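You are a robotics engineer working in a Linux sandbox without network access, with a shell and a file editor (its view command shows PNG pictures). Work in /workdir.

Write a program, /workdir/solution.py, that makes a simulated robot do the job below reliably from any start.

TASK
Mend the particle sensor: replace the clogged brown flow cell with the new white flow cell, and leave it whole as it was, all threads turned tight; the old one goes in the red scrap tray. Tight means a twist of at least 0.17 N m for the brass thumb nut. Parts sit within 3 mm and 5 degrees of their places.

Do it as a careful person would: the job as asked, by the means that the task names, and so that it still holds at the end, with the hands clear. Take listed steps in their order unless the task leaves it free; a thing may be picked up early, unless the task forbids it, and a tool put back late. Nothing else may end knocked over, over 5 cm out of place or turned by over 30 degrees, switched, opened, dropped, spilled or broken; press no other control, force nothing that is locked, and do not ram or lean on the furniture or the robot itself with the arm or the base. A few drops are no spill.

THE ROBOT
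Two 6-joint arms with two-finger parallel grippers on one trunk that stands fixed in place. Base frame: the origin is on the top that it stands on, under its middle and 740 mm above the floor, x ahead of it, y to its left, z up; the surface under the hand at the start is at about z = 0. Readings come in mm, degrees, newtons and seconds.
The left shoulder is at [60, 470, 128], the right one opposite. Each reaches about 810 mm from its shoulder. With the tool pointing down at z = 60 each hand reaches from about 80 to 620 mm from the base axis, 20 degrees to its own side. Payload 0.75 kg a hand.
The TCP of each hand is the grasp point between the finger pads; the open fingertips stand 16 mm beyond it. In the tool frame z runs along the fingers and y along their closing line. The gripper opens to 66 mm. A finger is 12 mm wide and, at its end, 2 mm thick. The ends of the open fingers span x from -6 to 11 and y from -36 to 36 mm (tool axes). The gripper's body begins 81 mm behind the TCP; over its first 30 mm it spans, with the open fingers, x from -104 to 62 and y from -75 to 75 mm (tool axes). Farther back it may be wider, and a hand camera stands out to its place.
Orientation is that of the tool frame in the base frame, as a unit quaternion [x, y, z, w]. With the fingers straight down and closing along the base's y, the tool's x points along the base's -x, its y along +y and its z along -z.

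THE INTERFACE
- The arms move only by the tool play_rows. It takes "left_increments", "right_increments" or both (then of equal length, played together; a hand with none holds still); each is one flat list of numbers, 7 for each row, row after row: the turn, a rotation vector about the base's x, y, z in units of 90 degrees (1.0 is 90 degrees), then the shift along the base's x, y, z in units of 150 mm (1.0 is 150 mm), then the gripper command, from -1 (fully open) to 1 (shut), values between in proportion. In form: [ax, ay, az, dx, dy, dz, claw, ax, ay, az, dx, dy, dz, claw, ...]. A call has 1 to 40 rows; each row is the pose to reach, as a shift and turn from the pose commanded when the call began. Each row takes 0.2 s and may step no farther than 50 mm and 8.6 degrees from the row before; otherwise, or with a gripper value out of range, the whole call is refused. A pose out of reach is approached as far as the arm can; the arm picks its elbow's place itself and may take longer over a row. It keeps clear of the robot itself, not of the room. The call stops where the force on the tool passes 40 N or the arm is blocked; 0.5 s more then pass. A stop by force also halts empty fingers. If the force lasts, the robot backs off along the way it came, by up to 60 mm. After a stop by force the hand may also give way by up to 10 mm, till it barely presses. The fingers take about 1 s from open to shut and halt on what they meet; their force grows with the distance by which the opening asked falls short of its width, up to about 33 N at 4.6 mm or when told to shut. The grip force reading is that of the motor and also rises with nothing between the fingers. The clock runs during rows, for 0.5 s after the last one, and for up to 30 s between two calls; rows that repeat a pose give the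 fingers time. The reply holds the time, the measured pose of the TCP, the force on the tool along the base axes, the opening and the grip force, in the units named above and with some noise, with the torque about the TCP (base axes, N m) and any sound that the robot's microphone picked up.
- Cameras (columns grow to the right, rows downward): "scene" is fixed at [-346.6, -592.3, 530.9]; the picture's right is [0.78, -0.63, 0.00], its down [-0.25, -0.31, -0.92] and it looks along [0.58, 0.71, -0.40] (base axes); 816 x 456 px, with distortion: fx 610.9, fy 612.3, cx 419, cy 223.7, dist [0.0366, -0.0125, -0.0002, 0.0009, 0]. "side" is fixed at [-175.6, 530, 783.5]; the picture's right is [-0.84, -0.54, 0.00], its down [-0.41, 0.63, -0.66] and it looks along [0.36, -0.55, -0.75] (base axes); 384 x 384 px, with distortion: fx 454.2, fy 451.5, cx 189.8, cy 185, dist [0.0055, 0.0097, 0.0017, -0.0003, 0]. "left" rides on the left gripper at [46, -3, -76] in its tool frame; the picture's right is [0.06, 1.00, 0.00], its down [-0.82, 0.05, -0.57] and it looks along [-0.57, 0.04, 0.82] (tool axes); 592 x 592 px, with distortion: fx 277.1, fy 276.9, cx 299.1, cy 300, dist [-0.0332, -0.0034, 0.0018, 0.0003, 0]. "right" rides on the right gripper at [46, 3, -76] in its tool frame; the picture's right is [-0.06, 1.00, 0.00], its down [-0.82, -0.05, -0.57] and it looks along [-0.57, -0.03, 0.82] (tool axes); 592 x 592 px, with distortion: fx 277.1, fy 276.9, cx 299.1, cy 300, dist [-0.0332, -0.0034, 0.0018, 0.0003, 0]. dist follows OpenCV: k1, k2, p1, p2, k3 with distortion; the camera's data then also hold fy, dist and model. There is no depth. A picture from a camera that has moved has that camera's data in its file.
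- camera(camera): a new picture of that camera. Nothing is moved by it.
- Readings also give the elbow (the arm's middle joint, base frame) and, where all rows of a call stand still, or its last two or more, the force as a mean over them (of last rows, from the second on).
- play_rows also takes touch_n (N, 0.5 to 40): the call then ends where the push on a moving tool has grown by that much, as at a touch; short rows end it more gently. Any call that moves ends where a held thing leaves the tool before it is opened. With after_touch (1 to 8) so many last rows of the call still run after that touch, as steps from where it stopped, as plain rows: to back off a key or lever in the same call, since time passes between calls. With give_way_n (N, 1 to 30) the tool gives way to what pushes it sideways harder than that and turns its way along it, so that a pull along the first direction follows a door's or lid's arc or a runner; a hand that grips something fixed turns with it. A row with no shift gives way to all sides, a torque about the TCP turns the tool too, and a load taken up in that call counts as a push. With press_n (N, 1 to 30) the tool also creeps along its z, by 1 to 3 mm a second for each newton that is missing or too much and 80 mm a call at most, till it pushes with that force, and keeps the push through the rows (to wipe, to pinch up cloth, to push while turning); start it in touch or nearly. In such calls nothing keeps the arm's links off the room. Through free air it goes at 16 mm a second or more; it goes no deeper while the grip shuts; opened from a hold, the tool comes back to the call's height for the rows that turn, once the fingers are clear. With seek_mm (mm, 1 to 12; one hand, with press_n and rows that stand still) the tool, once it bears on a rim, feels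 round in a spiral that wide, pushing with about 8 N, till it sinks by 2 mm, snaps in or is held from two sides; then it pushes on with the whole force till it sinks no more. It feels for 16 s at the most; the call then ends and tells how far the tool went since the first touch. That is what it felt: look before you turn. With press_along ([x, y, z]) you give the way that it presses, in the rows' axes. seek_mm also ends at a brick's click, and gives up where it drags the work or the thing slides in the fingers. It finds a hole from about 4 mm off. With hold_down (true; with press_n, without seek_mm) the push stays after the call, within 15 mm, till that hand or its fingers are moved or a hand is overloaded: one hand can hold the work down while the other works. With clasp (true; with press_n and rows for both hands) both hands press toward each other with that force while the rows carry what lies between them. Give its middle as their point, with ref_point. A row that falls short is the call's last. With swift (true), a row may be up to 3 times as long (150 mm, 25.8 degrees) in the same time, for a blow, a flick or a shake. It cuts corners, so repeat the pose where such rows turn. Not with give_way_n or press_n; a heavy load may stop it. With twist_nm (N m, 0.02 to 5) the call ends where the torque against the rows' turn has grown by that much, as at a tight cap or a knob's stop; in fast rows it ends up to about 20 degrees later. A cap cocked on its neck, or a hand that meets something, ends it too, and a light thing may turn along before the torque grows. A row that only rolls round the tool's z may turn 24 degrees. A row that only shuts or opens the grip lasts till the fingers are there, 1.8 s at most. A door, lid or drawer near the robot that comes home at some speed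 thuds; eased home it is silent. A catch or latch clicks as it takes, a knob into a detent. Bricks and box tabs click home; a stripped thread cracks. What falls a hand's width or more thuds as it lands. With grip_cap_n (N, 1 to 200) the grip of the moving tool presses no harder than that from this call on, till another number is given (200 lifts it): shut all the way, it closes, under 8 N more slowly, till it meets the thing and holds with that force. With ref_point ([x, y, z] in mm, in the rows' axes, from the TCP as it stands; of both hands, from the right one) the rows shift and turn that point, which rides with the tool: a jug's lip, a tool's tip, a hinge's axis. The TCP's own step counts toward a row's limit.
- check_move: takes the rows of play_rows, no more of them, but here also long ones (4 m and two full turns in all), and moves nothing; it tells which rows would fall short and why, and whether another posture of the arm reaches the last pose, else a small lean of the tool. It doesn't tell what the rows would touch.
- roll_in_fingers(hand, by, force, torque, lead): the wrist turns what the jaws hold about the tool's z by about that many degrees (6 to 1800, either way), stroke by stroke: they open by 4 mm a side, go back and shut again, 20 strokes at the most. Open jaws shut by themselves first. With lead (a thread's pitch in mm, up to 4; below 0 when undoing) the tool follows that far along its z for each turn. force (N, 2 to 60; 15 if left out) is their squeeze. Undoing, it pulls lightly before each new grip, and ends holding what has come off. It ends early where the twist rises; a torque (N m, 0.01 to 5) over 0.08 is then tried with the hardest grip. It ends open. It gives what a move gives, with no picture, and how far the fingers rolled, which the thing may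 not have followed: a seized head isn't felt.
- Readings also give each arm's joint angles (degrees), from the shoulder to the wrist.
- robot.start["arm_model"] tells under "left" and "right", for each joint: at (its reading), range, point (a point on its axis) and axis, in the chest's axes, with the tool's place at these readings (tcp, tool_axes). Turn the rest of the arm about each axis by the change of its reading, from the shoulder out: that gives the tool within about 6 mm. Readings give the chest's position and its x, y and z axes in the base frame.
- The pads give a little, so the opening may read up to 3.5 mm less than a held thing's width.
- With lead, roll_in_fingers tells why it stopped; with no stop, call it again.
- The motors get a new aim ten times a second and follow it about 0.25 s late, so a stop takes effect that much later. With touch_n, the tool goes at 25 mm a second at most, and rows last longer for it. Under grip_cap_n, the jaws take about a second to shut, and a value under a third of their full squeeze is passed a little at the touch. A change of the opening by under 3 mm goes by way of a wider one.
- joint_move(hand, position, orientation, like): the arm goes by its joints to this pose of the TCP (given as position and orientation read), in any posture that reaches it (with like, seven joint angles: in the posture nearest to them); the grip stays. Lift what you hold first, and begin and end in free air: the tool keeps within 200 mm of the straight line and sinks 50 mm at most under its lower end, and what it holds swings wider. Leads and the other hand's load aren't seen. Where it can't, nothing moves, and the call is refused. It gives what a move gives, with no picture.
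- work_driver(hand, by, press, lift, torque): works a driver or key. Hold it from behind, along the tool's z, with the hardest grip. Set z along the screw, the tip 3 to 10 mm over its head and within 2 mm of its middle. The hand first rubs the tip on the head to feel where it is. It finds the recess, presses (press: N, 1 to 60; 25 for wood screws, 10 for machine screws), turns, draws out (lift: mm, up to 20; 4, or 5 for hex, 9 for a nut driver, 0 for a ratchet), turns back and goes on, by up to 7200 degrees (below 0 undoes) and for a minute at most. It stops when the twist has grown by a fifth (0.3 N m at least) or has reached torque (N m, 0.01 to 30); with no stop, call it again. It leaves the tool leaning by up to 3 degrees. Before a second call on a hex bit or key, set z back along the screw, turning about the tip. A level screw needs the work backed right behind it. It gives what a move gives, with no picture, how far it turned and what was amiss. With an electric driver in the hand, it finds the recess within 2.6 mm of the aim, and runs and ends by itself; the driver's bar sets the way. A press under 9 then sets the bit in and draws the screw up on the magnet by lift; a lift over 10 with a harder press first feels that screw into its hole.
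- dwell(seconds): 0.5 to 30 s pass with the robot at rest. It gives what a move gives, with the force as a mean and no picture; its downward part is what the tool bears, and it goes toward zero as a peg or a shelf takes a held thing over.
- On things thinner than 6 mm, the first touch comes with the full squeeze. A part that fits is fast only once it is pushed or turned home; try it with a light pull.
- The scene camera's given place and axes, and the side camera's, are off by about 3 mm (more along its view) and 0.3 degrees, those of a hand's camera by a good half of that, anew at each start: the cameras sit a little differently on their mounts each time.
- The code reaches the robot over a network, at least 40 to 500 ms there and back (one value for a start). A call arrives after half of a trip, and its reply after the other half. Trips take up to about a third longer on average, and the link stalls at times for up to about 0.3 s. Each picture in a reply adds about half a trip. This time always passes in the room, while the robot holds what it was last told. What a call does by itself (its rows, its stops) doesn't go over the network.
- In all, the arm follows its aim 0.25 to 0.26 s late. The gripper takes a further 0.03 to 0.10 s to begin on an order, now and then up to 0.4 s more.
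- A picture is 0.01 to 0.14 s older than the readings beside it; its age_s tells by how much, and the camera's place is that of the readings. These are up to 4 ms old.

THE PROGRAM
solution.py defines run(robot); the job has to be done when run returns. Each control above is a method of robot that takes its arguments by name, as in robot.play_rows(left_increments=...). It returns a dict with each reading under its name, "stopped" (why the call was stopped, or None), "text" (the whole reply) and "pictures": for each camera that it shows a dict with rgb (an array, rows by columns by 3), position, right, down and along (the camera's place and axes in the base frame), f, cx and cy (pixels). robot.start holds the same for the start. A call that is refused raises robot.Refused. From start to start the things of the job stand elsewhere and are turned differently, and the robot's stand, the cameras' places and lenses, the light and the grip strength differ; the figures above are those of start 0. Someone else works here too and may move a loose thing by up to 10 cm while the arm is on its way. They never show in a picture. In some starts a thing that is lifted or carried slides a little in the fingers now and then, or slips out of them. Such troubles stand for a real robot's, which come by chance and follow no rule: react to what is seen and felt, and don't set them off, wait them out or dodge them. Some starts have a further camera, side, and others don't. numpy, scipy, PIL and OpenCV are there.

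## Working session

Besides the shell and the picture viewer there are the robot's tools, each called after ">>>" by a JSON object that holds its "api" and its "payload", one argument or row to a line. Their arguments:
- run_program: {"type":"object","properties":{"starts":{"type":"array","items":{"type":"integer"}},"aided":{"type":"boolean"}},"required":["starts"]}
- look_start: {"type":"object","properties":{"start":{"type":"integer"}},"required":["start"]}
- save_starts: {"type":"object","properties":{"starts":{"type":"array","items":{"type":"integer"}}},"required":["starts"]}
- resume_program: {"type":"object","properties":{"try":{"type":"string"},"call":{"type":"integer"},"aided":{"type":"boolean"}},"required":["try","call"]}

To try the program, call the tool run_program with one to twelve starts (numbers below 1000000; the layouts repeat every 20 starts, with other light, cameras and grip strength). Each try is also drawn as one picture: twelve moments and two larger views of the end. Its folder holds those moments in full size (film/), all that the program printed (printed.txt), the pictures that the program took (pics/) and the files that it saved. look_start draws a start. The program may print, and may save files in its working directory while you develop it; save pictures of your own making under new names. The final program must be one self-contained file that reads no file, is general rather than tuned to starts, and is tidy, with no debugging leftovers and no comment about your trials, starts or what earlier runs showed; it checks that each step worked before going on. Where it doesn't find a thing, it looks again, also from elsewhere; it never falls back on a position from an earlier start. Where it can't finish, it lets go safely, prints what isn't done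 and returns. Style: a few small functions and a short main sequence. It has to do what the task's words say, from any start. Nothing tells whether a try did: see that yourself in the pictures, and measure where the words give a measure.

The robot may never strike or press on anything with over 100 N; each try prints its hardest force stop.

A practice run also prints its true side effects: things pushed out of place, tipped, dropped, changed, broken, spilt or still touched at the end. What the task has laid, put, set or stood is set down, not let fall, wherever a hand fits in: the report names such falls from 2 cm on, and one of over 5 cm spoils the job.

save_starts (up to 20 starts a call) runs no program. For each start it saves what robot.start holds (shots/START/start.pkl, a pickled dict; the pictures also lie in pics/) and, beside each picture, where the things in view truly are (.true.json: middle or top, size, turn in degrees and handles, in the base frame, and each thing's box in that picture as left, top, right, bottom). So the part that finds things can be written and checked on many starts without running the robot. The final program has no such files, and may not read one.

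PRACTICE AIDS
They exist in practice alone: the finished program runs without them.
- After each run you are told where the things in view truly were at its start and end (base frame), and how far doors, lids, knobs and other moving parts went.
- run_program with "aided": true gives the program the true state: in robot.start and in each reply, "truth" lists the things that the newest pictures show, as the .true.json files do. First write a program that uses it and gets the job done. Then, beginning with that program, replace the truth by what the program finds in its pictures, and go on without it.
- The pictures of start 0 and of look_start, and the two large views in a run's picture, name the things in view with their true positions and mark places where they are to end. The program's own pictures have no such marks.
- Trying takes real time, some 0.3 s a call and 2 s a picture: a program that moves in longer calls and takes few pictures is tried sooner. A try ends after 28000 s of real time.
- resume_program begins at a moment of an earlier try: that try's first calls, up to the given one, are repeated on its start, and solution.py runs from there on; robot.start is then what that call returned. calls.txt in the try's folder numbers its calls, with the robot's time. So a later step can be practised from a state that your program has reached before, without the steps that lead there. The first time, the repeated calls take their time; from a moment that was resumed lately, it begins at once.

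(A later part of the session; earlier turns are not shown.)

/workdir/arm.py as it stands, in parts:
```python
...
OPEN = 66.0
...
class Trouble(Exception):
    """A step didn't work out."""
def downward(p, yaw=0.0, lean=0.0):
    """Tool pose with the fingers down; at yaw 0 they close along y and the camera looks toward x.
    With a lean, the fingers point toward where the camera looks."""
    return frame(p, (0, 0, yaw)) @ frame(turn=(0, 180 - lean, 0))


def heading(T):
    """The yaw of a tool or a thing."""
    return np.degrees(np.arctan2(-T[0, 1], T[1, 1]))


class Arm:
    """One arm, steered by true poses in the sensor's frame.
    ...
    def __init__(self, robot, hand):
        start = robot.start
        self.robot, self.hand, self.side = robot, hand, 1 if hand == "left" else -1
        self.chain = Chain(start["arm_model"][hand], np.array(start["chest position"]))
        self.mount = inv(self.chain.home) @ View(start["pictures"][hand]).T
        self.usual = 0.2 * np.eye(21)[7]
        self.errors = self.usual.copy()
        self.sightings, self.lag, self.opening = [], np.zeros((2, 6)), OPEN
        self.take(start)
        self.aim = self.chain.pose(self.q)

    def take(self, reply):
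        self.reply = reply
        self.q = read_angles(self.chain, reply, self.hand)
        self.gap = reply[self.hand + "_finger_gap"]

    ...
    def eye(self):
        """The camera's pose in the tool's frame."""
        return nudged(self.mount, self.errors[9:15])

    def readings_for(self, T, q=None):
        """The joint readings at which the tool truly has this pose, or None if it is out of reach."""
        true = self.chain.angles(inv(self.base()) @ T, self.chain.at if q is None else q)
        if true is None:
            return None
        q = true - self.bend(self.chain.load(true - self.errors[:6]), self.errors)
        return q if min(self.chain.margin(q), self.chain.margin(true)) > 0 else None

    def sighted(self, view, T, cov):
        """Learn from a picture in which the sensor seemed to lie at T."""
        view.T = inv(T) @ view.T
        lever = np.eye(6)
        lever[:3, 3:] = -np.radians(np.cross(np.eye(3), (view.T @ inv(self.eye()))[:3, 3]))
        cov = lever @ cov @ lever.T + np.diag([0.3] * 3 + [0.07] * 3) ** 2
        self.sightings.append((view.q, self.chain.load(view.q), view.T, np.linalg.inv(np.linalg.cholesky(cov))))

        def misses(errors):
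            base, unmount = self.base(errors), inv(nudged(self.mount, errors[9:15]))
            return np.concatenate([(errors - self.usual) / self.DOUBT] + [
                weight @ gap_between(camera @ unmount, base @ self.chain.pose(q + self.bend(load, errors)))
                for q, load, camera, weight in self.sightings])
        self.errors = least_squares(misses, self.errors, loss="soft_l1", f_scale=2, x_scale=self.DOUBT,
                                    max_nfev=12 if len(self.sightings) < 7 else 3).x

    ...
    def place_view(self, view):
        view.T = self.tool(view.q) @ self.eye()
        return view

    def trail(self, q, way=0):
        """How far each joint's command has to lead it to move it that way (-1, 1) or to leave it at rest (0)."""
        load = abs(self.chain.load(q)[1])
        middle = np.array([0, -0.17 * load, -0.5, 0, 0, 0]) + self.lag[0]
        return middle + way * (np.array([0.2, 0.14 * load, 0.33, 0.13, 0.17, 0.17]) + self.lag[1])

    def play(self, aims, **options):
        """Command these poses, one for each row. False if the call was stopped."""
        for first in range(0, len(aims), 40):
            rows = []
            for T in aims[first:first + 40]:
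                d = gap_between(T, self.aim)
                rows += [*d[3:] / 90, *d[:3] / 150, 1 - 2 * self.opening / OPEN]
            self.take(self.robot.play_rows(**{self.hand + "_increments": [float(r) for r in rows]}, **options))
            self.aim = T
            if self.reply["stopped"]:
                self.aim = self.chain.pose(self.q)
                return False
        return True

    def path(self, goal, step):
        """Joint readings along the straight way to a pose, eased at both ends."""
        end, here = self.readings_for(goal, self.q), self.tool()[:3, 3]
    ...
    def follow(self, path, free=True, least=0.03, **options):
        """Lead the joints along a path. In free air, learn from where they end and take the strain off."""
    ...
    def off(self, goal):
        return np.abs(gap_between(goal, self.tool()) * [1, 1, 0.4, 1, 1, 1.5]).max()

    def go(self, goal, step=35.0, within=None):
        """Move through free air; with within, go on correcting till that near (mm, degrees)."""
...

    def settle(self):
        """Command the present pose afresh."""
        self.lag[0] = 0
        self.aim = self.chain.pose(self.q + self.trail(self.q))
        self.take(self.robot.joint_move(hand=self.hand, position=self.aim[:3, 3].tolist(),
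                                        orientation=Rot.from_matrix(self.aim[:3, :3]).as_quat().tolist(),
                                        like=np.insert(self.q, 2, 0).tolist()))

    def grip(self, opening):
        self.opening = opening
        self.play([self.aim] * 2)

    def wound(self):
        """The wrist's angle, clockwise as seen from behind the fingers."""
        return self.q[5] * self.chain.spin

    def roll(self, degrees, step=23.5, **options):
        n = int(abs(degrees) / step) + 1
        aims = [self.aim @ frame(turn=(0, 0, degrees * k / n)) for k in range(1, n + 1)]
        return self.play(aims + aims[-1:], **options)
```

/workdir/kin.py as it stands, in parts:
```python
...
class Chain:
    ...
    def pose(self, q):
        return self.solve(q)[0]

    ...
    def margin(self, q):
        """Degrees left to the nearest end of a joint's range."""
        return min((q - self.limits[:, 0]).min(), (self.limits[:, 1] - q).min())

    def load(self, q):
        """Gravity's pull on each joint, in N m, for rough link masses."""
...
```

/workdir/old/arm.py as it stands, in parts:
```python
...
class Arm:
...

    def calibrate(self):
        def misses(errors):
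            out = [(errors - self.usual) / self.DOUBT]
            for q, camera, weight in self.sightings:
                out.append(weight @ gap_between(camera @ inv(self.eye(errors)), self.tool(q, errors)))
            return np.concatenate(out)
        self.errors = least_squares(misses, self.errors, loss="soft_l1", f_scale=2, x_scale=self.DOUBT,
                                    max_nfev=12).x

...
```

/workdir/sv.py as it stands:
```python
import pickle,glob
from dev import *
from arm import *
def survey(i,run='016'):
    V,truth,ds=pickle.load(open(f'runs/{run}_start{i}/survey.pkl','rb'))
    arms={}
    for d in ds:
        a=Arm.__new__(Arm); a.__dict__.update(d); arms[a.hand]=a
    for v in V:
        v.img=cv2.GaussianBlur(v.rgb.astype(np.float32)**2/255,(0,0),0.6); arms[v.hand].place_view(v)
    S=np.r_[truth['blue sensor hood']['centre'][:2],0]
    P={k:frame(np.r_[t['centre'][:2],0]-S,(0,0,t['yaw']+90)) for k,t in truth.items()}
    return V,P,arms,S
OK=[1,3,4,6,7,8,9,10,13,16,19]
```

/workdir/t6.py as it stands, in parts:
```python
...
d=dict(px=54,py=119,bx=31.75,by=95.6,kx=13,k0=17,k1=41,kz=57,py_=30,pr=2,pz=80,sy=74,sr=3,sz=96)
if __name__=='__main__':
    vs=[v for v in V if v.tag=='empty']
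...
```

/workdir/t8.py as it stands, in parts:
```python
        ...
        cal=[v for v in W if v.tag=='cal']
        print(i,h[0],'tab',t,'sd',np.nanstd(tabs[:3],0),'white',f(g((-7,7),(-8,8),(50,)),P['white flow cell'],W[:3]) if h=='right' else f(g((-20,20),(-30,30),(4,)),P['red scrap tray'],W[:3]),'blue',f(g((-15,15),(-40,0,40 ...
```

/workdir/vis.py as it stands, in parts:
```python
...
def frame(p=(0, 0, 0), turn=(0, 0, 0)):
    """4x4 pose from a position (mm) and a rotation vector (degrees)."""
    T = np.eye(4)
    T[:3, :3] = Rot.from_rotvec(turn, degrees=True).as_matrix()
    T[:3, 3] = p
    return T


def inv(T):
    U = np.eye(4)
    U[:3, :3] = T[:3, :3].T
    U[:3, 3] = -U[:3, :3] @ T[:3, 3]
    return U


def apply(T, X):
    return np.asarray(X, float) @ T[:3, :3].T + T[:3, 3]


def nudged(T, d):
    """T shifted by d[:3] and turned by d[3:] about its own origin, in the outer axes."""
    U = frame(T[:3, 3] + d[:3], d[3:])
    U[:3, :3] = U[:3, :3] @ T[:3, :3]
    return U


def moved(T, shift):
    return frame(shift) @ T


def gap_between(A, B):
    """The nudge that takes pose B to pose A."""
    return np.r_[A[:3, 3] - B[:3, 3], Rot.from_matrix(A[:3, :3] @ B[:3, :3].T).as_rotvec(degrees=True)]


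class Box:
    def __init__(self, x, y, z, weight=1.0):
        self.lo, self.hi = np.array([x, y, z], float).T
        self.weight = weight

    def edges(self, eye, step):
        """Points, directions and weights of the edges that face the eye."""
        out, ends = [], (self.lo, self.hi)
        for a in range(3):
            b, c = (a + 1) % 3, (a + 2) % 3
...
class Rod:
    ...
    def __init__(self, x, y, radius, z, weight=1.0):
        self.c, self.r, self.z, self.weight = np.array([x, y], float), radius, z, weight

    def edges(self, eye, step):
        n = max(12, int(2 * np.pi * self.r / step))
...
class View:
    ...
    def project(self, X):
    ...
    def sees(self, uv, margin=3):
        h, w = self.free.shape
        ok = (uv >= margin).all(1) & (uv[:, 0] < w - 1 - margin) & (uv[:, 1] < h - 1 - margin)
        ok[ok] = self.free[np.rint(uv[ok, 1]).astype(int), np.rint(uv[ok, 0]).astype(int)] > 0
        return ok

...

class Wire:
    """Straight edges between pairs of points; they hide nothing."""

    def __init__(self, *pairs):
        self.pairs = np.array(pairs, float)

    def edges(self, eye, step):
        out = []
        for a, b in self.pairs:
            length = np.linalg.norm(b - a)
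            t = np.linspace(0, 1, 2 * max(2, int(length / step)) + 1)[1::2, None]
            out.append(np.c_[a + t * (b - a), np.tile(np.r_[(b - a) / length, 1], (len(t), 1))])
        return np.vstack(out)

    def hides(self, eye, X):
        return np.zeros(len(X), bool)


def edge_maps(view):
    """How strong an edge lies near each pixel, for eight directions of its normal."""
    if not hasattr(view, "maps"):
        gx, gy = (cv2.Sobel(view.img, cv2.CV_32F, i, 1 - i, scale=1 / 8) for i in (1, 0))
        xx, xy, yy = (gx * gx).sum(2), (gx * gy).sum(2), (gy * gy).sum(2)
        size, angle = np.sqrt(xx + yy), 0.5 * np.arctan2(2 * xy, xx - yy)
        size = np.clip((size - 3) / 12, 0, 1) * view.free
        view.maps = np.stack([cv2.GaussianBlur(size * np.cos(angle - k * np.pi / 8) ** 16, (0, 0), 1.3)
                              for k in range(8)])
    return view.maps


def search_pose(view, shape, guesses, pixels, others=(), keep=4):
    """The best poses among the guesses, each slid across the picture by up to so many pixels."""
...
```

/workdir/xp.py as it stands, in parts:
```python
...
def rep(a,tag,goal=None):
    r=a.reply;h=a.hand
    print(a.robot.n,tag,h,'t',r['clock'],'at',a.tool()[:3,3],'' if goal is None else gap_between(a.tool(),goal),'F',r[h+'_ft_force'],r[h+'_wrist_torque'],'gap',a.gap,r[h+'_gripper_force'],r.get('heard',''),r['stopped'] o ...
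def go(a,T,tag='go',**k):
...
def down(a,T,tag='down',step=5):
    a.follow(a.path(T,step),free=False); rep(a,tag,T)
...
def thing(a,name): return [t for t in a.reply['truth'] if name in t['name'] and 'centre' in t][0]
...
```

View /workdir/v/m.png

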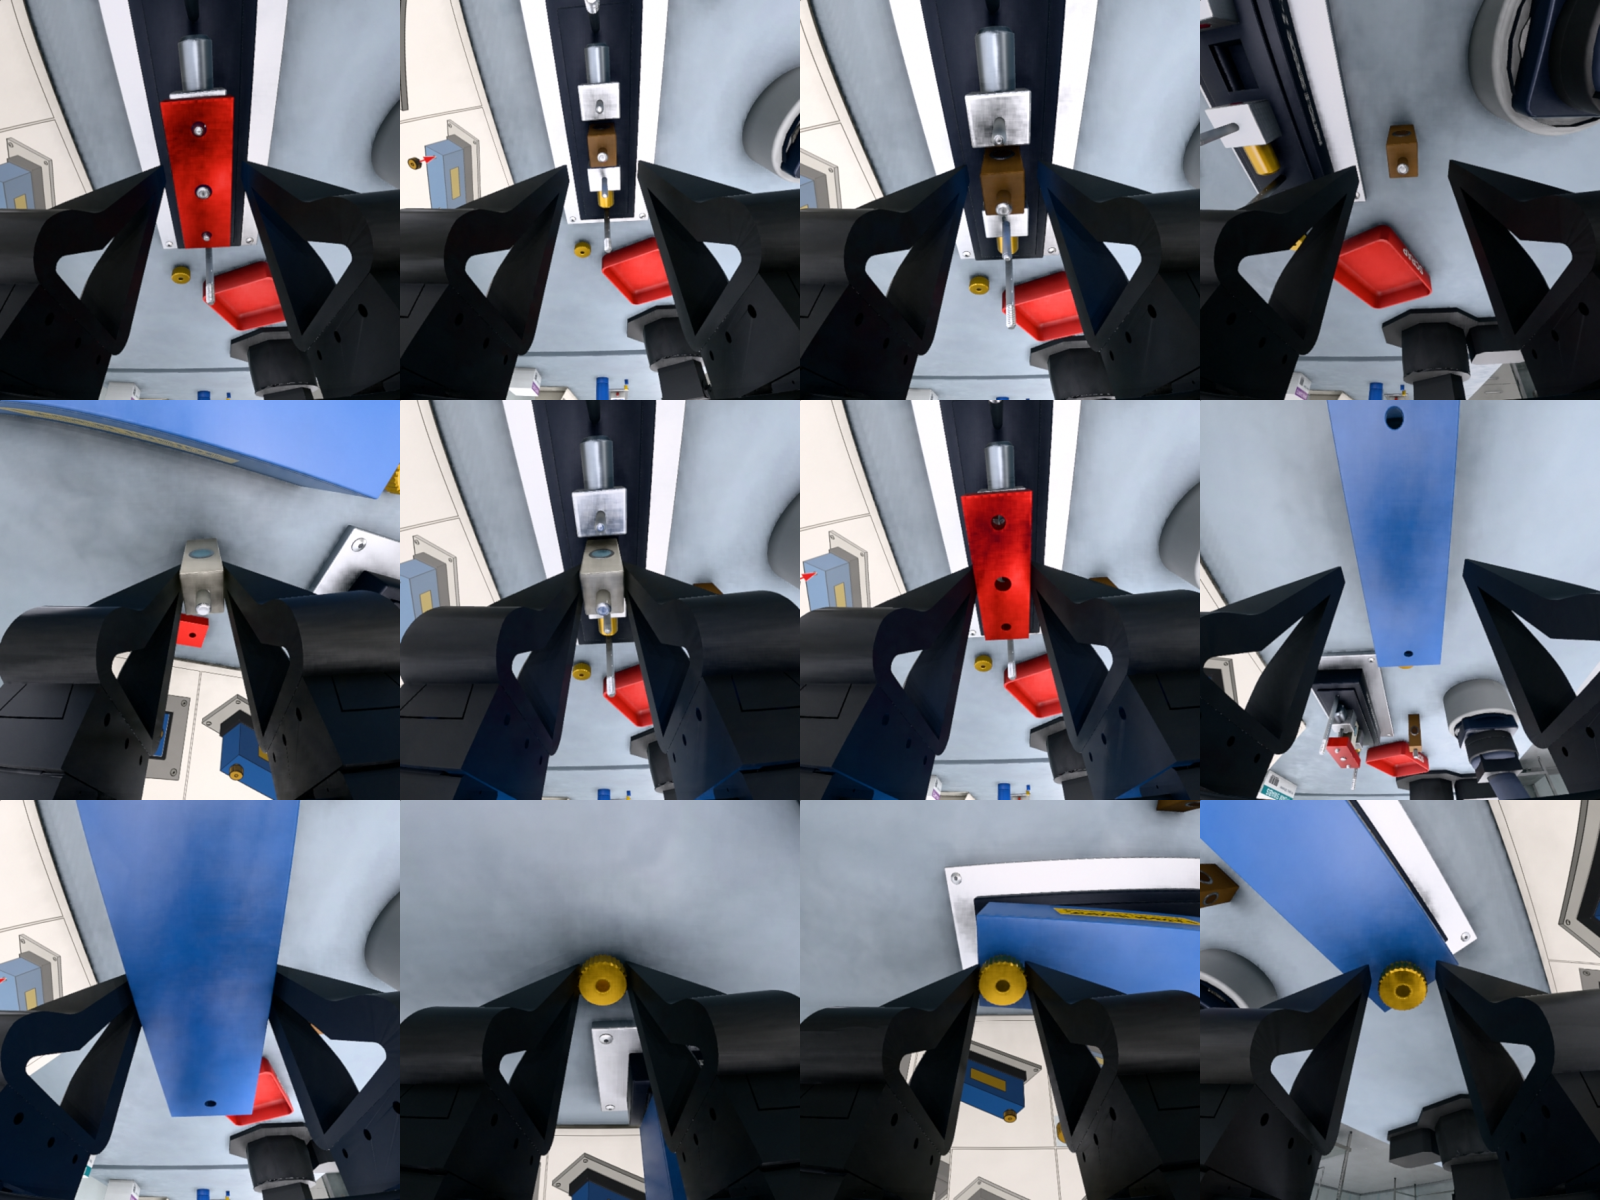

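```bash
cd /workdir; python3 - <<'EOF'
s=open('vis.py').read()
a=s.index('class Wire:'); b=s.index('def edge_maps')
s=s[:a]+s[b:]
s=s.replace('''        self.c, self.r, self.z, self.weight = np.array([x, y], float), radius, z, weight
''','''        self.c, self.r, self.z, self.weight = np.array([x, y], float), radius, z, weight
        self.lo, self.hi = np.r_[self.c - radius, z[0]], np.r_[self.c + radius, z[1]]
''')
s=s.replace('''class Box:
''','''def lattice(*axes):
    return np.stack(np.meshgrid(*axes, indexing="ij"), -1).reshape(-1, len(axes)).astype(float)


class Box:
''')
open('vis.py','w').write(s)
EOF
sed -i 's/    if isinstance(s,Wire).*//' dev.py
cat > things.py <<'EOF'
from arm import *

# Ranges of log(red / green) and log(blue / green), measured against the bench's own tint.
COLOURS = {"blue": ((-3, -0.14), (0.2, 3)), "red": ((0.6, 4), (-1.2, 0.3)), "white": ((0.045, 0.18), (-0.25, -0.06)),
           "brass": ((0.14, 0.55), (-4, -0.45)), "brown": ((0.2, 0.6), (-1.3, -0.22))}


def tints(rgb):
    """Per pixel: log(red / green), log(blue / green) and log brightness."""
    logs = np.log(cv2.GaussianBlur(rgb.astype(np.float32), (0, 0), 0.8) + 8)
    return np.dstack([logs[..., 0] - logs[..., 1], logs[..., 2] - logs[..., 1], logs.max(2)])


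def bench_tint(view):
    """The commonest pale tint in the half of a picture that looks down."""
    pixels = tints(view.rgb[:260:4, ::4]).reshape(-1, 3)
    return np.median(pixels[(np.abs(pixels[:, :2]).max(1) < 0.25) & (pixels[:, 2] > 4.3)], 0)


class Thing:
    """Something on the bench. Its frame lies in the middle of its foot; face is the pose and the half sizes
    of the side by which it is recognised."""

    def __init__(self, name, shape, colour=None, face=None, pose=None):
        self.name, self.shape, self.colour, self.face, self.pose = name, shape, colour, face, pose

    def corners(self):
        return np.vstack([lattice(*zip(s.lo, s.hi)) for s in self.shape])

    def distance(self, X):
        """From each point to the thing."""
        Y = apply(inv(self.pose), X)
        return np.min([np.linalg.norm(Y - np.clip(Y, s.lo, s.hi), axis=-1) for s in self.shape], 0)

    def probes(self):
        """Points on its face, and points round about it."""
        T, half = self.face[0], np.array(self.face[1], float)
        inner, outer = half - np.minimum(0.5 * half, 10), half + 12
        steps = [np.linspace(-1, 1, 2 + int(np.sqrt(h) / 2)) for h in half]
        on, about = lattice(*steps, [0]), lattice(*(np.linspace(-1, 1, len(s) + 1) for s in steps), [0])
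        about = about[np.abs(about).max(1) > 0.99]
        return apply(T, on * np.r_[inner, 0]), apply(T, about * np.r_[outer, 0])


def colour_votes(view, colour, others):
    """Per pixel: 1 where the colour shows, 0 where another does, and nan where fingers, the robot or
    other known things are in the way."""
    tint = tints(view.rgb) - view.bench
    (a0, a1), (b0, b1) = COLOURS[colour]
    match = (tint[..., 0] > a0) & (tint[..., 0] < a1) & (tint[..., 1] > b0) & (tint[..., 1] < b1) & (tint[..., 2] > -1.3)
    free = (view.free > 0) & (match | (tint[..., 2] > -1))
    free = free.astype(np.uint8)
    for other in others:
        X = apply(other.pose, other.corners())
        X = X[(X - view.T[:3, 3]) @ view.T[:3, 2] > 5]
        if len(X) > 2:
            edges = (X[:, None, None] + np.linspace(0, 1, 4)[:, None] * (X[None, :, None] - X[:, None, None]))
            uv = view.project(edges.reshape(-1, 3))
            cv2.fillConvexPoly(free, cv2.convexHull(np.rint(uv).astype(np.int32)), 0)
    return np.where(free > 0, match, np.nan)


def scan(thing, views, others, spots):
    """The likeliest of the spots (x, y, yaw) for a thing by its colour, made finer: its pose, and a score up to 1."""
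    inner, outer = thing.probes()
    points, maps = np.vstack([inner, outer]), [colour_votes(v, thing.colour, others) for v in views]
    steps = [np.diff(np.unique(column))[:1].sum() for column in spots.T]
    for _ in range(2):
        flat = (points[:, 0] + 1j * points[:, 1]) * np.exp(1j * np.radians(spots[:, 2:])) + spots[:, :1] + 1j * spots[:, 1:2]
        X = np.stack([flat.real, flat.imag, np.broadcast_to(points[:, 2], flat.shape)], -1).reshape(-1, 3)
        hits, votes = np.zeros(len(X)), np.zeros(len(X))
        for view, colours in zip(views, maps):
            u, v = np.rint(view.project(X)).astype(int).T + 1
            seen = np.pad(colours, 1, constant_values=np.nan)[np.clip(v, 0, colours.shape[0] + 1), np.clip(u, 0, colours.shape[1] + 1)]
            hits, votes = hits + (seen == 1), votes + (seen >= 0)
        hits, votes, n = hits.reshape(flat.shape), votes.reshape(flat.shape), len(inner)
        score = hits[:, :n].sum(1) / (votes[:, :n].sum(1) + 0.25 * n) - hits[:, n:].sum(1) / (votes[:, n:].sum(1) + 1)
        best = spots[score.argmax()]
        spots = best + lattice(*(np.unique(np.linspace(-s, s, 7)) for s in steps))
    return frame((*best[:2], 0), (0, 0, best[2])), score.max()


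def top(z, half):
    return frame((0, 0, z)), half


SLANT = np.radians(27)
LEAFLET = [Box((z * np.tan(SLANT), 193), (-210, 210), (z, z + 26.5)) for z in np.arange(0, 265, 26.5)]
EOF
cat > t9.py <<'EOF'
from sv import *
from things import *
import time
CLOSED=[Box((-54.1,54.1),(-119.2,119.2),(0,8)),Box((-31.65,31.65),(-95.6,95.6),(8,30.1)),Box((-27.8,27.8),(-90,90),(30.1,88))]
for i in OK:
    V,P,arms,S=survey(i)
    for h in arms:
        W=[v for v in V if v.hand==h]; t=bench_tint(W[0])
        for v in W: v.bench=t
    sensor=Thing('s',CLOSED,'blue',top(88,(28,90)),np.eye(4))
    leaf=Thing('l',LEAFLET,'white',(frame((148.5*np.sin(SLANT),0,148.5*np.cos(SLANT)),(0,-63,0)),(148.5,210)))
    tray=Thing('t',[Box((-50,50),(-65,65),(0,28))],'red',top(20,(50,65)))
    cell=Thing('c',[Box((-10,10),(-12,12),(0,62))],'white',top(50,(10,12)))
    sv=[v for v in V if v.tag=='survey']; t0=time.time(); out=[]
    for h in arms:
        T,sc=scan(sensor,[v for v in sv if v.hand==h][:1],[],lattice(np.arange(60,460,20)-S[0],np.arange(-300,301,20)-S[1],np.arange(-45,46,15))); out.append((gap_between(T,np.eye(4))[[0,1,5]].round().tolist(),round(sc,2)))
    t1=time.time()
    leaf.pose,sc=scan(leaf,sv,[sensor],lattice(np.arange(180,620,25)-S[0],np.arange(-400,401,40)-S[1],np.arange(-36,37,12)))
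    if 'sensor leaflet' in P: out.append((gap_between(leaf.pose,P['sensor leaflet']@frame((-96.5,0,0)))[[0,1,5]].round().tolist(),round(sc,2)))
    t2=time.time()
    tray.pose,sc=scan(tray,sv,[sensor,leaf],lattice(np.arange(-60,500,20)-S[0],np.arange(-480,481,20)-S[1],np.arange(0,180,30)))
    out.append(((gap_between(tray.pose,P['red scrap tray'])[[0,1,5]].round()).tolist(),round(sc,2)))
    t3=time.time()
    cell.pose,sc=scan(cell,V,[sensor,leaf,tray],lattice(np.arange(-60,500,7)-S[0],np.arange(-480,481,7)-S[1],[0]))
    out.append((gap_between(cell.pose,P['white flow cell'])[:2].round().tolist(),round(sc,2)))
    print(i,str(out).replace('np.float64','').replace('.0,',',').replace('.0]',']'),np.diff([t0,t1,t2,t3,time.time()]).round(1))
EOF
python3 t9.py
```

```text
1 [([5, 13, 0], (0.63)), ([-2, -33, -5], (0.74)), ([1, 12, -3], (0.77)), ([1, -0, 6], (0.89)), ([0, 3], (0.89))] [0.4 0.9 1.2 2.6]
3 [([-8, 20, 0], (0.51)), ([118, -200, -5], (0.6)), ([-2, 5, 0], (0.79)), ([1, -1, -2], (0.88)), ([4, -3], (0.87))] [0.2 0.6 1.  2. ]
4 [([2, 57, 5], (0.63)), ([2, -23, -5], (0.73)), ([-2, 7, -2], (0.69)), ([1, -6, 0], (0.85)), ([5, -0], (0.87))] [0.2 0.6 0.8 1.9]
6 [([2, 47, 5], (0.62)), ([2, -47, -5], (0.64)), ([5, 9, -1], (0.74)), ([1, -6, 176], (0.82)), ([-4, 1], (0.88))] [0.2 0.7 1.1 2.9]
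7 [([-12, 30, 0], (0.7)), ([-12, -57, -5], (0.56)), ([1, 7, -2], (0.76)), ([7, 6, -177], (0.9)), ([-5, -2], (0.86))] [0.2 0.7 1.  2.4]
8 [([5, 13, 0], (0.61)), ([-2, 0, 0], (0.59)), ([-3, 1, 2], (0.7)), ([1, 6, 0], (0.89)), ([-5, 1], (0.83))] [0.2 0.8 1.1 2.5]
9 [([2, 23, 5], (0.73)), ([2, -57, -5], (0.63)), ([-2, 57, -7], (0.61)), ([4, 3, 178], (0.87)), ([-204, 422], (0.82))] [0.2 0.7 0.9 2.1]
10 [([-12, -53, -10], (0.58)), ([-5, -13, 5], (0.67)), ([-1, -9, 2], (0.76)), ([-3, 5, 4], (0.9)), ([-209, -395], (0.78))] [0.2 0.7 1.  2.4]
13 [([2, 23, 5], (0.63)), ([2, -57, -5], (0.63)), ([6, -3, 1], (0.73)), ([-1, 2, 175], (0.87)), ([-5, 2], (0.87))] [0.2 0.6 0.9 1.8]
16 [([2, 17, 5], (0.63)), ([2, -23, -5], (0.73)), ([-4, 5, 1], (0.67)), ([-2, 3, -175], (0.83)), ([-62, 242], (0.88))] [0.2 0.7 1.4 2.6]
19 [([-8, 20, 0], (0.59)), ([-8, -20, 0], (0.73)), ([4, -3, -1], (0.77)), ([8, -3, -5], (0.86)), ([2, -3], (0.9))] [0.2 0.8 1.  2.2]
```

```bash
cd /workdir; python3 - <<'EOF'
s=open('things.py').read()
a=s.index('def colour_votes')
s=s[:a]+'''def colour_votes(view, colour, others):
    """Per pixel: 1 where the colour shows, 0 where another does, and -1 where the fingers, the robot or
    other known things are in the way."""
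    a, b, light = np.moveaxis(tints(view.rgb) - view.bench, 2, 0)
    (a0, a1), (b0, b1) = COLOURS[colour]
    match = (a > a0) & (a < a1) & (b > b0) & (b < b1) & (light > -1.3)
    free = view.free * (match | (light > -1))
    for other in others:
        X = apply(other.pose, other.outline)
        X = X[(X - view.T[:3, 3]) @ view.T[:3, 2] > 5]
        if len(X) > 2:
            cv2.fillConvexPoly(free, cv2.convexHull(np.rint(view.project(X)).astype(np.int32)), 0)
    return np.pad(np.where(free > 0, match, -1).astype(np.int8), 1, constant_values=-1)


def likeness(thing, views, maps, spots):
    """For each spot (x, y, yaw): how far the thing's colour covers its face there and not the surroundings."""
    inner, outer = thing.probes()
    points, n = np.vstack([inner, outer]), len(inner)
    flat = (points[:, :2] @ [1, 1j]) * np.exp(1j * np.radians(spots[:, 2:])) + spots[:, :2] @ [[1], [1j]]
    X = np.stack([flat.real, flat.imag, np.broadcast_to(points[:, 2], flat.shape)], -1).reshape(-1, 3)
    hits = votes = 0
    for view, colours in zip(views, maps):
        u, v = np.clip(np.rint(view.project(X)).astype(int) + 1, 0, np.array(colours.shape[::-1]) - 1).T
        seen = colours[v, u].reshape(flat.shape)
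        hits, votes = hits + (seen > 0), votes + (seen >= 0)
    return hits[:, :n].sum(1) / (votes[:, :n].sum(1) + n / 4) - hits[:, n:].sum(1) / (votes[:, n:].sum(1) + 1)


def scan(thing, views, others, area):
    """Likely poses of a thing in an area (x0, x1, y0, y1), going by its colour; the best comes first."""
    half = np.array(thing.face[1], float)
    step, turn = 2 * np.sqrt(half.min()), thing.yaws[1] - thing.yaws[0] if len(thing.yaws) > 1 else 0
    spots = lattice(np.arange(*area[:2], step), np.arange(*area[2:], step), thing.yaws)
    finer = lattice(*(np.unique(np.linspace(-s, s, 7)) for s in (step, step, turn)))
    maps = [colour_votes(view, thing.colour, others) for view in views]
    score = likeness(thing, views, maps, spots)
    for _ in range(4):
        near = spots[score.argmax()] + finer
        fine = likeness(thing, views, maps, near)
        if fine.max() < 0.35:
            return
        x, y, yaw = near[fine.argmax()]
        yield frame((x, y, 0), (0, 0, yaw))
        score[np.hypot(spots[:, 0] - x, spots[:, 1] - y) < half.max() + 12] = -1


def flat_face(z, half):
    return frame((0, 0, z)), half


def on_bench(T, z, eye=None, middle=0.0):
    """The pose stood upright with its foot at height z; given an eye, slid along the line of sight for that."""
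    p = apply(T, (0, 0, middle))
    if eye is not None:
        p = eye + (p - eye) * (z + middle - eye[2]) / (p[2] - eye[2])
    return frame((*p[:2], z), (0, 0, heading(T)))


class Part(Thing):
    """A thing that gets handled: gripped across its x, so far above its foot. It meets its guides
    when it is entry above its seat."""

    def __init__(self, name, shape, colour, grip_height, entry, seat, symmetry=360):
        half = shape[0].hi
        super().__init__(name, shape, colour, flat_face(half[2], half[:2]), seat,
                         np.arange(0, 180, 15) if half[1] > 2 * half[0] else [0])
        self.grip_height, self.entry, self.seat, self.symmetry = grip_height, entry, seat, symmetry
        self.width, self.round = 2 * half[0], isinstance(shape[0], Rod)
        self.opening = min(OPEN, self.width + 18)
        self.held = None

    def holds(self):
        """Tool poses in the part's frame to grip it by, each with a cost."""
        ways = [(yaw, 0) for yaw in range(0, 360, 45)] if self.round else lattice((90, -90), (0, 20, -20))
        return [(abs(lean) / 12, downward((0, 0, self.grip_height), yaw, lean)) for yaw, lean in ways]

    def alike(self, T):
        return [T @ frame(turn=(0, 0, yaw)) for yaw in range(0, 360, self.symmetry)]

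    def on_sensor(self, T=None):
        return np.hypot(*((self.pose if T is None else T) - self.seat)[:2, 3]) < 12


PLINTH = [Box((-54.1, 54.1), (-119.2, 119.2), (0, 8)), Box((-31.65, 31.65), (-95.6, 95.6), (8, 30))]
CLOSED = PLINTH + [Box((-27.8, 27.8), (-90, 90), (30, 88))] + [
    rod for y in (-74, 74) for rod in (Rod(0, y, 11.6, (88, 102.7), 0.1), Rod(0, y, 3.5, (102.7, 102.7), 0.5))]
OPENED = PLINTH + [solid for s in (-1, 1) for solid in (
    Box((-13.64, 13.64), sorted((s * 19.4, s * 41.55)), (54.1, 54.2)),
    Rod(0, s * 30, 2.45, (54.2, 80), 0.3), Rod(0, s * 74, 2.8, (34, 96), 0.2))]
HOOD = [Box((-27.9, 27.9), (-90, 90), (0, 58))] + [Rod(0, y, 4, (58, 58)) for y in (-74, 74)]
BAR = [Box((-13.85, 13.85), (-40.85, 40.85), (0, 10.3))] + [
    Rod(0, y, radius, (10.3, 10.3)) for y, radius in ((-30, 3.07), (0, 4.3), (30, 3.07))]
CELL = [Box((-9.75, 9.75), (-11.77, 11.77), (0, 50.1)), Rod(0, 0, 3, (50.1, 62), 0.5)]
NUT = [Rod(0, 0, 11.8, (0, 14.8)), Rod(0, 0, 3.5, (14.8, 14.8))]
TRAY = [Box((-50, 50), (-65, 65), (0, 28))]
LEAFLET = [Box((0.51 * z, 193), (-210, 210), (z, z + 26.5)) for z in np.arange(0, 265, 26.5)]
LEAFLET_FACE = frame((67.4, 0, 132.3), (0, -63, 0)), (148.5, 210)
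MAST = [Box((-55, 55), (-55, 55), (0, 120)), Box((-90, 15), (-25, 25), (120, 300))]
ARM_FOOT = [Box((-200, 110), (-110, 110), (0, 25)), Box((-180, 75), (-75, 75), (25, 200))]
'''
s=s.replace('''    of the side by which it is recognised."""

    def __init__(self, name, shape, colour=None, face=None, pose=None):
        self.name, self.shape, self.colour, self.face, self.pose = name, shape, colour, face, pose

    def corners(self):
        return np.vstack([lattice(*zip(s.lo, s.hi)) for s in self.shape])
''','''    of the side by which it is recognised, and yaws are the ways it is looked for."""

    def __init__(self, name, shape, colour=None, face=None, pose=None, yaws=(0,)):
        self.name, self.shape, self.colour, self.face, self.pose, self.yaws = name, shape, colour, face, pose, yaws
        self.outline = np.vstack([lattice(*np.linspace(s.lo, s.hi, 3).T) for s in shape])
''')
open('things.py','w').write(s)
EOF
cat > job.py <<'EOF'
from things import *
import copy

CARRY = 114.0
TIGHT = 0.17
WRIST = 165.0
NUT_TRAVEL = 6.1
VANTAGES = [((150, 260), -70, 15), ((150, 260), -20, 15), ((170, 350), -60, -10),
            ((130, 170), -90, 0), ((240, 220), -110, 0), ((70, 230), -120, 0), ((200, 330), 10, 0)]
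STANCES = [((0, 120, 200), -90), ((40, 70, 160), -135), ((0, 60, 150), -90), ((-40, 70, 160), -45),
           ((-45, 40, 150), 0), ((-60, 170, 150), -70)]


def up(T, mm):
    return moved(T, (0, 0, mm))


def hand_points(opening):
    """Points on the fingers, the gripper's body and the camera, in the tool's frame."""
    z = np.linspace(16, -70, 8)
    flare = np.interp(-z, (-16, 36), (3, 21))
    fingers = [np.c_[side * (5 + flare), way * (opening / 2 + flare), z] for side in (-1, 1) for way in (-1, 1)]
    return np.vstack(fingers + [lattice(np.linspace(-104, 62, 12), np.linspace(-75, 75, 11), [-81]),
                                lattice([46, 70], [-22, 0, 22], [-62])])


class Bench:
    """What is known of the things on the bench, in the sensor's frame, and the ways of looking at them."""

    def __init__(self, robot):
        self.arms = [Arm(robot, hand) for hand in ("left", "right")]
        self.sensor = Thing("sensor", CLOSED, "blue", flat_face(88, (28, 90)), np.eye(4), np.arange(-75, 91, 15))
        self.tray = Thing("scrap tray", TRAY, "red", flat_face(20, (50, 65)), None, np.arange(0, 180, 30))
        self.leaflet = Thing("leaflet", LEAFLET, "white", LEAFLET_FACE, None, np.arange(-45, 46, 15))
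        self.nuts = [Part("thumb nut", NUT, "brass", 19.5, 8, frame((0, y, 88)), 45) for y in (-74, 74)]
        self.hood = Part("hood", HOOD, "blue", 47, 12, frame((0, 0, 30)))
        self.bar = Part("keeper bar", BAR, "red", 19.5, 12, frame((0, 0, 68)))
        self.old = Part("brown flow cell", CELL, "brown", 50, 16, frame((0, 0, 18)), 180)
        self.new = Part("white flow cell", CELL, "white", 50, 16, frame((0, 0, 18)), 180)
        self.new.pose = None
        self.parts = [*self.nuts, self.hood, self.bar, self.old, self.new]
        self.things = [self.sensor, self.tray, self.leaflet, *self.parts]

    def others(self, thing):
        return [t for t in self.things if t is not thing and t.pose is not None]

    def in_the_way(self, thing):
        return [(t.shape, t.pose) for t in self.others(thing) if t is self.sensor or t in self.parts]

    def area(self, T=None, reach=130):
        """The bench within the arms' reach, or the part of it round a pose."""
        if T is not None:
            return T[0, 3] - reach, T[0, 3] + reach, T[1, 3] - reach, T[1, 3] + reach
        x, y = self.arms[0].base()[:2, 3]
        return x - 70, x + 520, y - 480, y + 480

    def look(self, arm):
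        view = arm.look()
        if arm.bench is None:
            arm.bench = bench_tint(view)
        view.bench = arm.bench
        for part in self.parts:
            if arm.part is part:
                part.pose = arm.tool() @ part.held
        return view

    def travel(self, arm, goal, within=None):
        """Up, across above everything, and down to a pose; the other arm makes room first."""
        for other in self.arms:
            if other is not arm and other.busy:
                self.withdraw(other)
        arm.busy = True
        height = CARRY + (arm.part.grip_height if arm.part else 26)
        here = arm.tool()
        if np.hypot(*(goal - here)[:2, 3]) > 12 or np.abs(gap_between(goal, here)[3:]).max() > 12:
            if here[2, 3] < height - 4:
                arm.go(up(here, height - here[2, 3]))
            if goal[2, 3] < height - 4:
                arm.go(up(goal, height - goal[2, 3]))
        arm.go(goal, within=within)

    def vantage(self, arm, k):
        (x, y), yaw, lean = VANTAGES[k]
        return arm.base() @ downward((x, arm.side * y, 250), arm.side * yaw, lean)

    def withdraw(self, arm):
        arm.go(up(arm.tool(), max(0, CARRY + 26 - arm.tool()[2, 3])))
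        arm.go(self.vantage(arm, 2), step=45)
        arm.busy = False

    def look_from(self, arm, T):
        self.travel(arm, T)
        return self.look(arm)

    def spot_sensor(self, arm, view):
        """Look for the closed sensor in a picture taken by an arm that knows nothing yet."""
        for T in scan(self.sensor, [view], [], (0, 520, -350, 350)):
            guesses = [nudged(T, np.r_[0, 0, dz, 0, 0, turn]) for dz, turn in lattice(range(-30, 31, 15), range(-12, 13, 4))]
            T, share, cov = max((fit_pose(view, CLOSED, G, (30, 30, 30, 8, 8, 8), reaches=(5, 3, 2, 2, 2))
                                 for G in search_pose(view, CLOSED, guesses, 44)), key=lambda fit: fit[1])
            if share > 0.7 and abs(T[2, 3]) < 60 and T[2, 2] > 0.97:
                arm.usual[[15, 16, 20]] = arm.errors[[15, 16, 20]] = *T[:2, 3], heading(T)
                arm.sighted(view, T, cov)
                return True
        return False

    def sight(self, arm, view, pixels=0):
        """Let the arm learn where it truly is from a picture of the sensor."""
        shape, others = self.sensor.shape, [] if self.sensor.shape is CLOSED else self.in_the_way(self.sensor)
        T = search_pose(view, shape, [np.eye(4)], pixels)[0] if pixels else np.eye(4)
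        T, share, cov = fit_pose(view, shape, T, (20, 20, 20, 5, 5, 5) if pixels else (3, 3, 3, 1, 1, 1), others,
                                 (5, 3, 2, 2))
        if share > 0.7:
            arm.sighted(view, T, cov)
            arm.place_view(view)
        return share > 0.7

    def calibrate(self, arm):
        views = []
        for (x, y, z), yaw in STANCES:
            poses = (downward((x, arm.side * (y + more), z), arm.side * yaw) for more in range(0, 300, 20))
            T = next((T for T in poses if arm.effort(T) < 1.5), None)
            if T is not None:
                views.append(self.look_from(arm, T))
                self.sight(arm, views[-1], pixels=24)
        if len(arm.sightings) < 4:
            raise Trouble(f"the {arm.hand} camera doesn't make out the sensor")
        return views

    def survey(self):
        """Find the sensor, let both arms learn their errors at it, and find the loose things."""
        views = {}
        for arm in self.arms:
            arm.settle()
            views[arm] = [self.look_from(arm, self.vantage(arm, k)) for k in range(3)]
            arm.busy = False
        for arm in self.arms:
            more = (self.look_from(arm, self.vantage(arm, k)) for k in range(3, len(VANTAGES)))
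            if not any(self.spot_sensor(arm, view) for view in itertools.chain(views[arm], more)):
                raise Trouble("the sensor isn't to be seen")
            views[arm] += self.calibrate(arm)
            self.things.append(Thing("arm", ARM_FOOT, pose=arm.base() @ frame((60, arm.side * 470, 0))))
        self.things.append(Thing("mast", MAST, pose=arm.base()))
        self.sensor.shape = OPENED
        wide = [arm.place_view(view) for arm in self.arms for view in views[arm][:3]]
        self.leaflet.pose = next(scan(self.leaflet, wide, self.others(self.leaflet), self.area()), None)
        self.find(self.tray, wide)
        self.find(self.new, [arm.place_view(view) for arm in self.arms for view in views[arm]])

    def recognise(self, view, part, T, yaws=(0,), pixels=14):
        """Fit the edges of a part that stands on the bench near T: its pose and the share of edges found."""
        fits, others = [(T, 0.0)], self.in_the_way(part)
        for G in search_pose(view, part.shape, [T @ frame(turn=(0, 0, yaw)) for yaw in yaws], pixels, others):
            G = on_bench(G, T[2, 3], view.T[:3, 3], part.face[0][2, 3] * 0.8)
            fits.append(fit_pose(view, part.shape, G, (10, 10, 2.5, 0.4, 0.4, 10), others, (4, 3, 2, 2))[:2])
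        T, share = max(fits, key=lambda fit: fit[1])
        return on_bench(T, T[2, 3]), share

    def detect(self, thing, views, area):
        """Find a thing in these pictures, by colour and then by shape."""
        for T in scan(thing, views, self.others(thing), area):
            if thing in self.parts:
                seeing = [v for v in views if v.sees(v.project(apply(T, thing.outline))).mean() > 0.8]
                seeing.sort(key=lambda view: np.linalg.norm((view.T - T)[:3, 3]))
                yaws = [0] if thing.round else np.arange(-8, 9, 4) if len(thing.yaws) > 1 else np.arange(0, 180, 10)
                T, share = max((self.recognise(v, thing, T, yaws) for v in seeing[:3]), key=lambda fit: fit[1],
                               default=(T, 0))
                if share < 0.6:
                    continue
                if thing.pose is not None and abs((heading(T) - heading(thing.pose) + 180) % 360 - 180) > 90:
                    T = T @ frame(turn=(0, 0, 180))
            thing.pose = T
            return True
        return False

    def find(self, thing, views=()):
        """Find a thing in the pictures at hand, or else look for it from one place after another."""
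        if views and self.detect(thing, views, self.area()):
            return
        places = [(arm, self.vantage(arm, k)) for k in range(len(VANTAGES)) for arm in self.arms if not arm.part]
        if thing.pose is not None:
            places.sort(key=lambda place: np.hypot(*(place[1] - thing.pose)[:2, 3]))
        for arm, T in places:
            if arm.effort(T) < np.inf and self.detect(thing, [self.look_from(arm, T)], self.area()):
                return
        raise Trouble(f"the {thing.name} isn't to be seen")

    def check(self, arm, part, pixels=14):
        """Look whether a part is still about where it was, and take its pose afresh."""
        view = self.look(arm)
        if part.on_sensor():
            self.sight(arm, view)
            T, share, _ = fit_pose(view, part.shape, part.pose, (2, 2, 2, 1.5, 1.5, 2), self.in_the_way(part), (4, 3, 2, 2))
        else:
            yaws = (0,) if part.round else (-4, 0, 4) + (86, 90, 94) * (part.symmetry == 180)
            T, share = self.recognise(view, part, part.pose, yaws, pixels)
        if share > 0.55:
            part.pose = T
        return share > 0.55 or self.detect(part, [view], self.area(part.pose))

    def regard(self, arm):
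        """See how the part lies in the fingers now; it can slide between the pads and turn about their axis."""
        part, view = arm.part, self.look(arm)
        own = copy.copy(view)
        own.T = arm.eye()
        slides = [frame((0, 0, dz), (0, pitch, 0)) @ part.held for dz, pitch in lattice((-4, 0, 4, 8), range(-16, 17, 4))]
        fits = []
        for k, G in enumerate([part.held] + search_pose(own, part.shape, slides, 16, keep=3)):
            d = gap_between(G @ arm.hold, np.eye(4))
            prior = frame(d[:3] * [1, 0, 1], (0, d[4], 0)) @ inv(arm.hold)
            T, share, _ = fit_pose(own, part.shape, G, (3, 1.5, 3, 0.4, 1 if part.round else 3, 0.4), (), (4, 3, 2, 2), prior)
            fits.append((share + 0.04 * (k == 0), T))
        share, held = max(fits, key=lambda fit: fit[0])
        if share > 0.45:
            part.held = held
        part.pose = arm.tool() @ part.held
        return view


def effort(bench, arm, part, T, hold):
    """What it costs to have the hand on a part that lies at T: for stretching, and for lack of room."""
    tool = T @ hold
    cost = arm.effort(tool)
    if cost < np.inf:
        cost = max(cost, arm.effort(up(tool, CARRY - T[2, 3])))
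    if cost < np.inf:
        points = apply(tool, hand_points(part.opening))
        fixed = [t for t in bench.things if t is bench.sensor or t in bench.parts and t.pose is not None and t.on_sensor()]
        room = min(t.distance(points).min() for t in bench.others(part) if not (part.on_sensor(T) and t in fixed))
        cost += max(0, 25 - room) / 6 if room > 4 else np.inf
    return cost


def plan(bench, part, goals, ways=None):
    """The cheapest arm, hold and goal for moving a part, or None. goals: (cost, pose), cheapest first."""
    ways = ways or [(cost + effort(bench, arm, part, part.pose, hold), arm, hold)
                    for arm in bench.arms for cost, hold in part.holds()]
    least, best = np.inf, None
    for first, arm, hold in sorted(ways, key=lambda way: way[0]):
        for second, goal in goals:
            if first + second >= least:
                break
            cost = first + second + effort(bench, arm, part, goal, hold)
            if cost < least:
                least, best = cost, (arm, hold, goal)
    return best


def free_spots(bench, part):
    """Places to set a part down: roomy, near its seat and well within an arm's reach."""
    base = bench.arms[0].base()
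    half = part.shape[0].hi
    rim = lattice(np.linspace(-half[0], half[0], 3), np.linspace(-half[1], half[1], 7), [min(half[2], 25)])
    spots = lattice(np.arange(0, 420, 15), np.arange(-420, 421, 15), (0, 45, 90, -45) if len(part.yaws) > 1 else [0])
    poses = np.array([base @ frame((x, y, 0), (0, 0, yaw)) for x, y, yaw in spots])
    X = rim @ poses[:, :3, :3].transpose(0, 2, 1) + poses[:, None, :3, 3]
    reach = np.hypot(spots[:, 0] - 60, np.abs(spots[:, 1]) - 470)
    cost = np.hypot(*(poses - part.seat)[:, :2, 3].T) / 100 + np.abs(spots[:, 2]) / 150 + np.maximum(0, reach - 480) / 40
    cost[(apply(inv(base), X)[..., 0].min(1) < -40) | (reach < 190)] = np.inf
    for other in bench.others(part):
        room = other.distance(X).min(1)
        wanted = 90 if other is bench.new else 50
        cost += np.where(room > 18, np.maximum(0, wanted - room) / 20, np.inf)
    if bench.leaflet.pose is not None:
        cost[apply(inv(bench.leaflet.pose), X)[..., 0].max(1) > -18] = np.inf
    goals = []
    while len(goals) < 16 and cost.min() < np.inf:
        k = cost.argmin()
        goals.append((cost[k], on_bench(poses[k], 0)))
        cost[np.abs(spots - spots[k]).max(1) < 35] = np.inf
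    return [(c, T @ frame(turn=(0, 0, yaw))) for c, T in goals for yaw in (range(0, 360, 90) if len(part.yaws) == 1 else [0])]


def in_tray(bench, part):
    return [(0, up(bench.tray.pose, 4) @ frame(turn=(0, 0, yaw))) for yaw in range(0, 360, 30)]


def at_seat(bench, part):
    return [(0, T) for T in part.alike(part.seat)]


def lower(arm, way, step=3.0):
    """Go straight down in short steps till something bears the tool. False if nothing does within that way."""
    start = arm.tool()
    for depth in np.arange(step, way + step, step):
        z = arm.tool()[2, 3]
        done = arm.follow(arm.path(up(start, -depth), 35)[-1:], free=False)
        if not done or (z - arm.tool()[2, 3] < 0.3 * step and arm.tool()[2, 3] - start[2, 3] + depth > 3.5):
            return True
    return False


def holding(arm, part):
    return arm.opening == 0 and abs(arm.gap - part.width + 0.3) < 2.2


def over_stud(arm, nut, turned, wrist):
    """The tool's pose for gripping a nut that stands so many degrees from tight, with the wrist wound thus."""
    T = up(nut.seat, np.clip(turned / 360, 0, NUT_TRAVEL)) @ downward((0, 0, nut.grip_height))
    return T @ frame(turn=(0, 0, wrist - arm.readings_for(T)[5] * arm.chain.spin))


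def regrip(arm, nut, turned, wrist):
    arm.grip(nut.width + 13)
    arm.roll(wrist - arm.wound())
    goal = over_stud(arm, nut, turned, wrist)
    if arm.off(goal) > 1.1:
        arm.go(goal, within=1)
    arm.grip(0)
    if not holding(arm, nut):
        raise Trouble("the thumb nut isn't on its stud")


def comes_off(arm):
    """Pull lightly at what the fingers hold; let go of the pull if it stays."""
    start = arm.tool()
    for pull in (4, 8):
        arm.follow(arm.path(up(start, pull), 35)[-1:], free=False)
        if arm.tool()[2, 3] - start[2, 3] > 3.5:
            return True
    arm.follow(arm.path(start, 35)[-1:], free=False)
    arm.relax()
    return False


def unscrew(arm, nut):
    for stroke in range(14):
        regrip(arm, nut, stroke * 2 * WRIST, WRIST)
        arm.roll(-2 * WRIST)
        if stroke >= nut.strokes - 1 and comes_off(arm):
            return
    raise Trouble("the thumb nut doesn't come off")


def twist(arm):
    return arm.reply[arm.hand + "_wrist_torque"][2]


def tighten(arm, idle):
    """Turn on in small steps, reading the twist. The greatest twist that two readings in a row bore out."""
    twists = [0.0, 0.0]
    while len(twists) < 20 and arm.wound() < WRIST and min(twists[-2:]) < 1.5 * TIGHT:
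        arm.roll(2 if twists[-1] > TIGHT else 5)
        twists.append(twist(arm) - idle)
    return max(map(min, twists, twists[1:]))


def screw_on(arm, nut):
    """Run a nut that sits on its stud down and tighten it."""
    left, idle = NUT_TRAVEL * 360, [0.0]
    for stroke in range(14):
        start = arm.wound()
        if arm.roll(WRIST - start, step=23.5 if left > 400 else 9, twist_nm=0.2):
            idle.append(twist(arm))
        elif tighten(arm, np.median(idle)) > 1.3 * TIGHT:
            if left - (arm.wound() - start) > 360:
                raise Trouble("the thumb nut binds before it is down")
            return
        left -= arm.wound() - start
        if stroke == 0 and comes_off(arm):
            raise Trouble("the thumb nut's thread doesn't take")
        arm.part, nut.pose, nut.strokes = None, up(nut.seat, max(0, left / 360)), min(stroke + 1, 7)
        regrip(arm, nut, left, -WRIST)
    raise Trouble("the thumb nut doesn't get tight")


def pick(bench, part, goals):
    """Take a part up, in a way that suits one of the goals; gives the arm and that goal."""
    for _ in range(6):
        way = plan(bench, part, goals(bench, part))
        if way is None:
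            return None
        arm, hold, goal = way
        screwed, expected = part.round and part.on_sensor(), part.pose
        arm.settle()
        arm.grip(part.opening)
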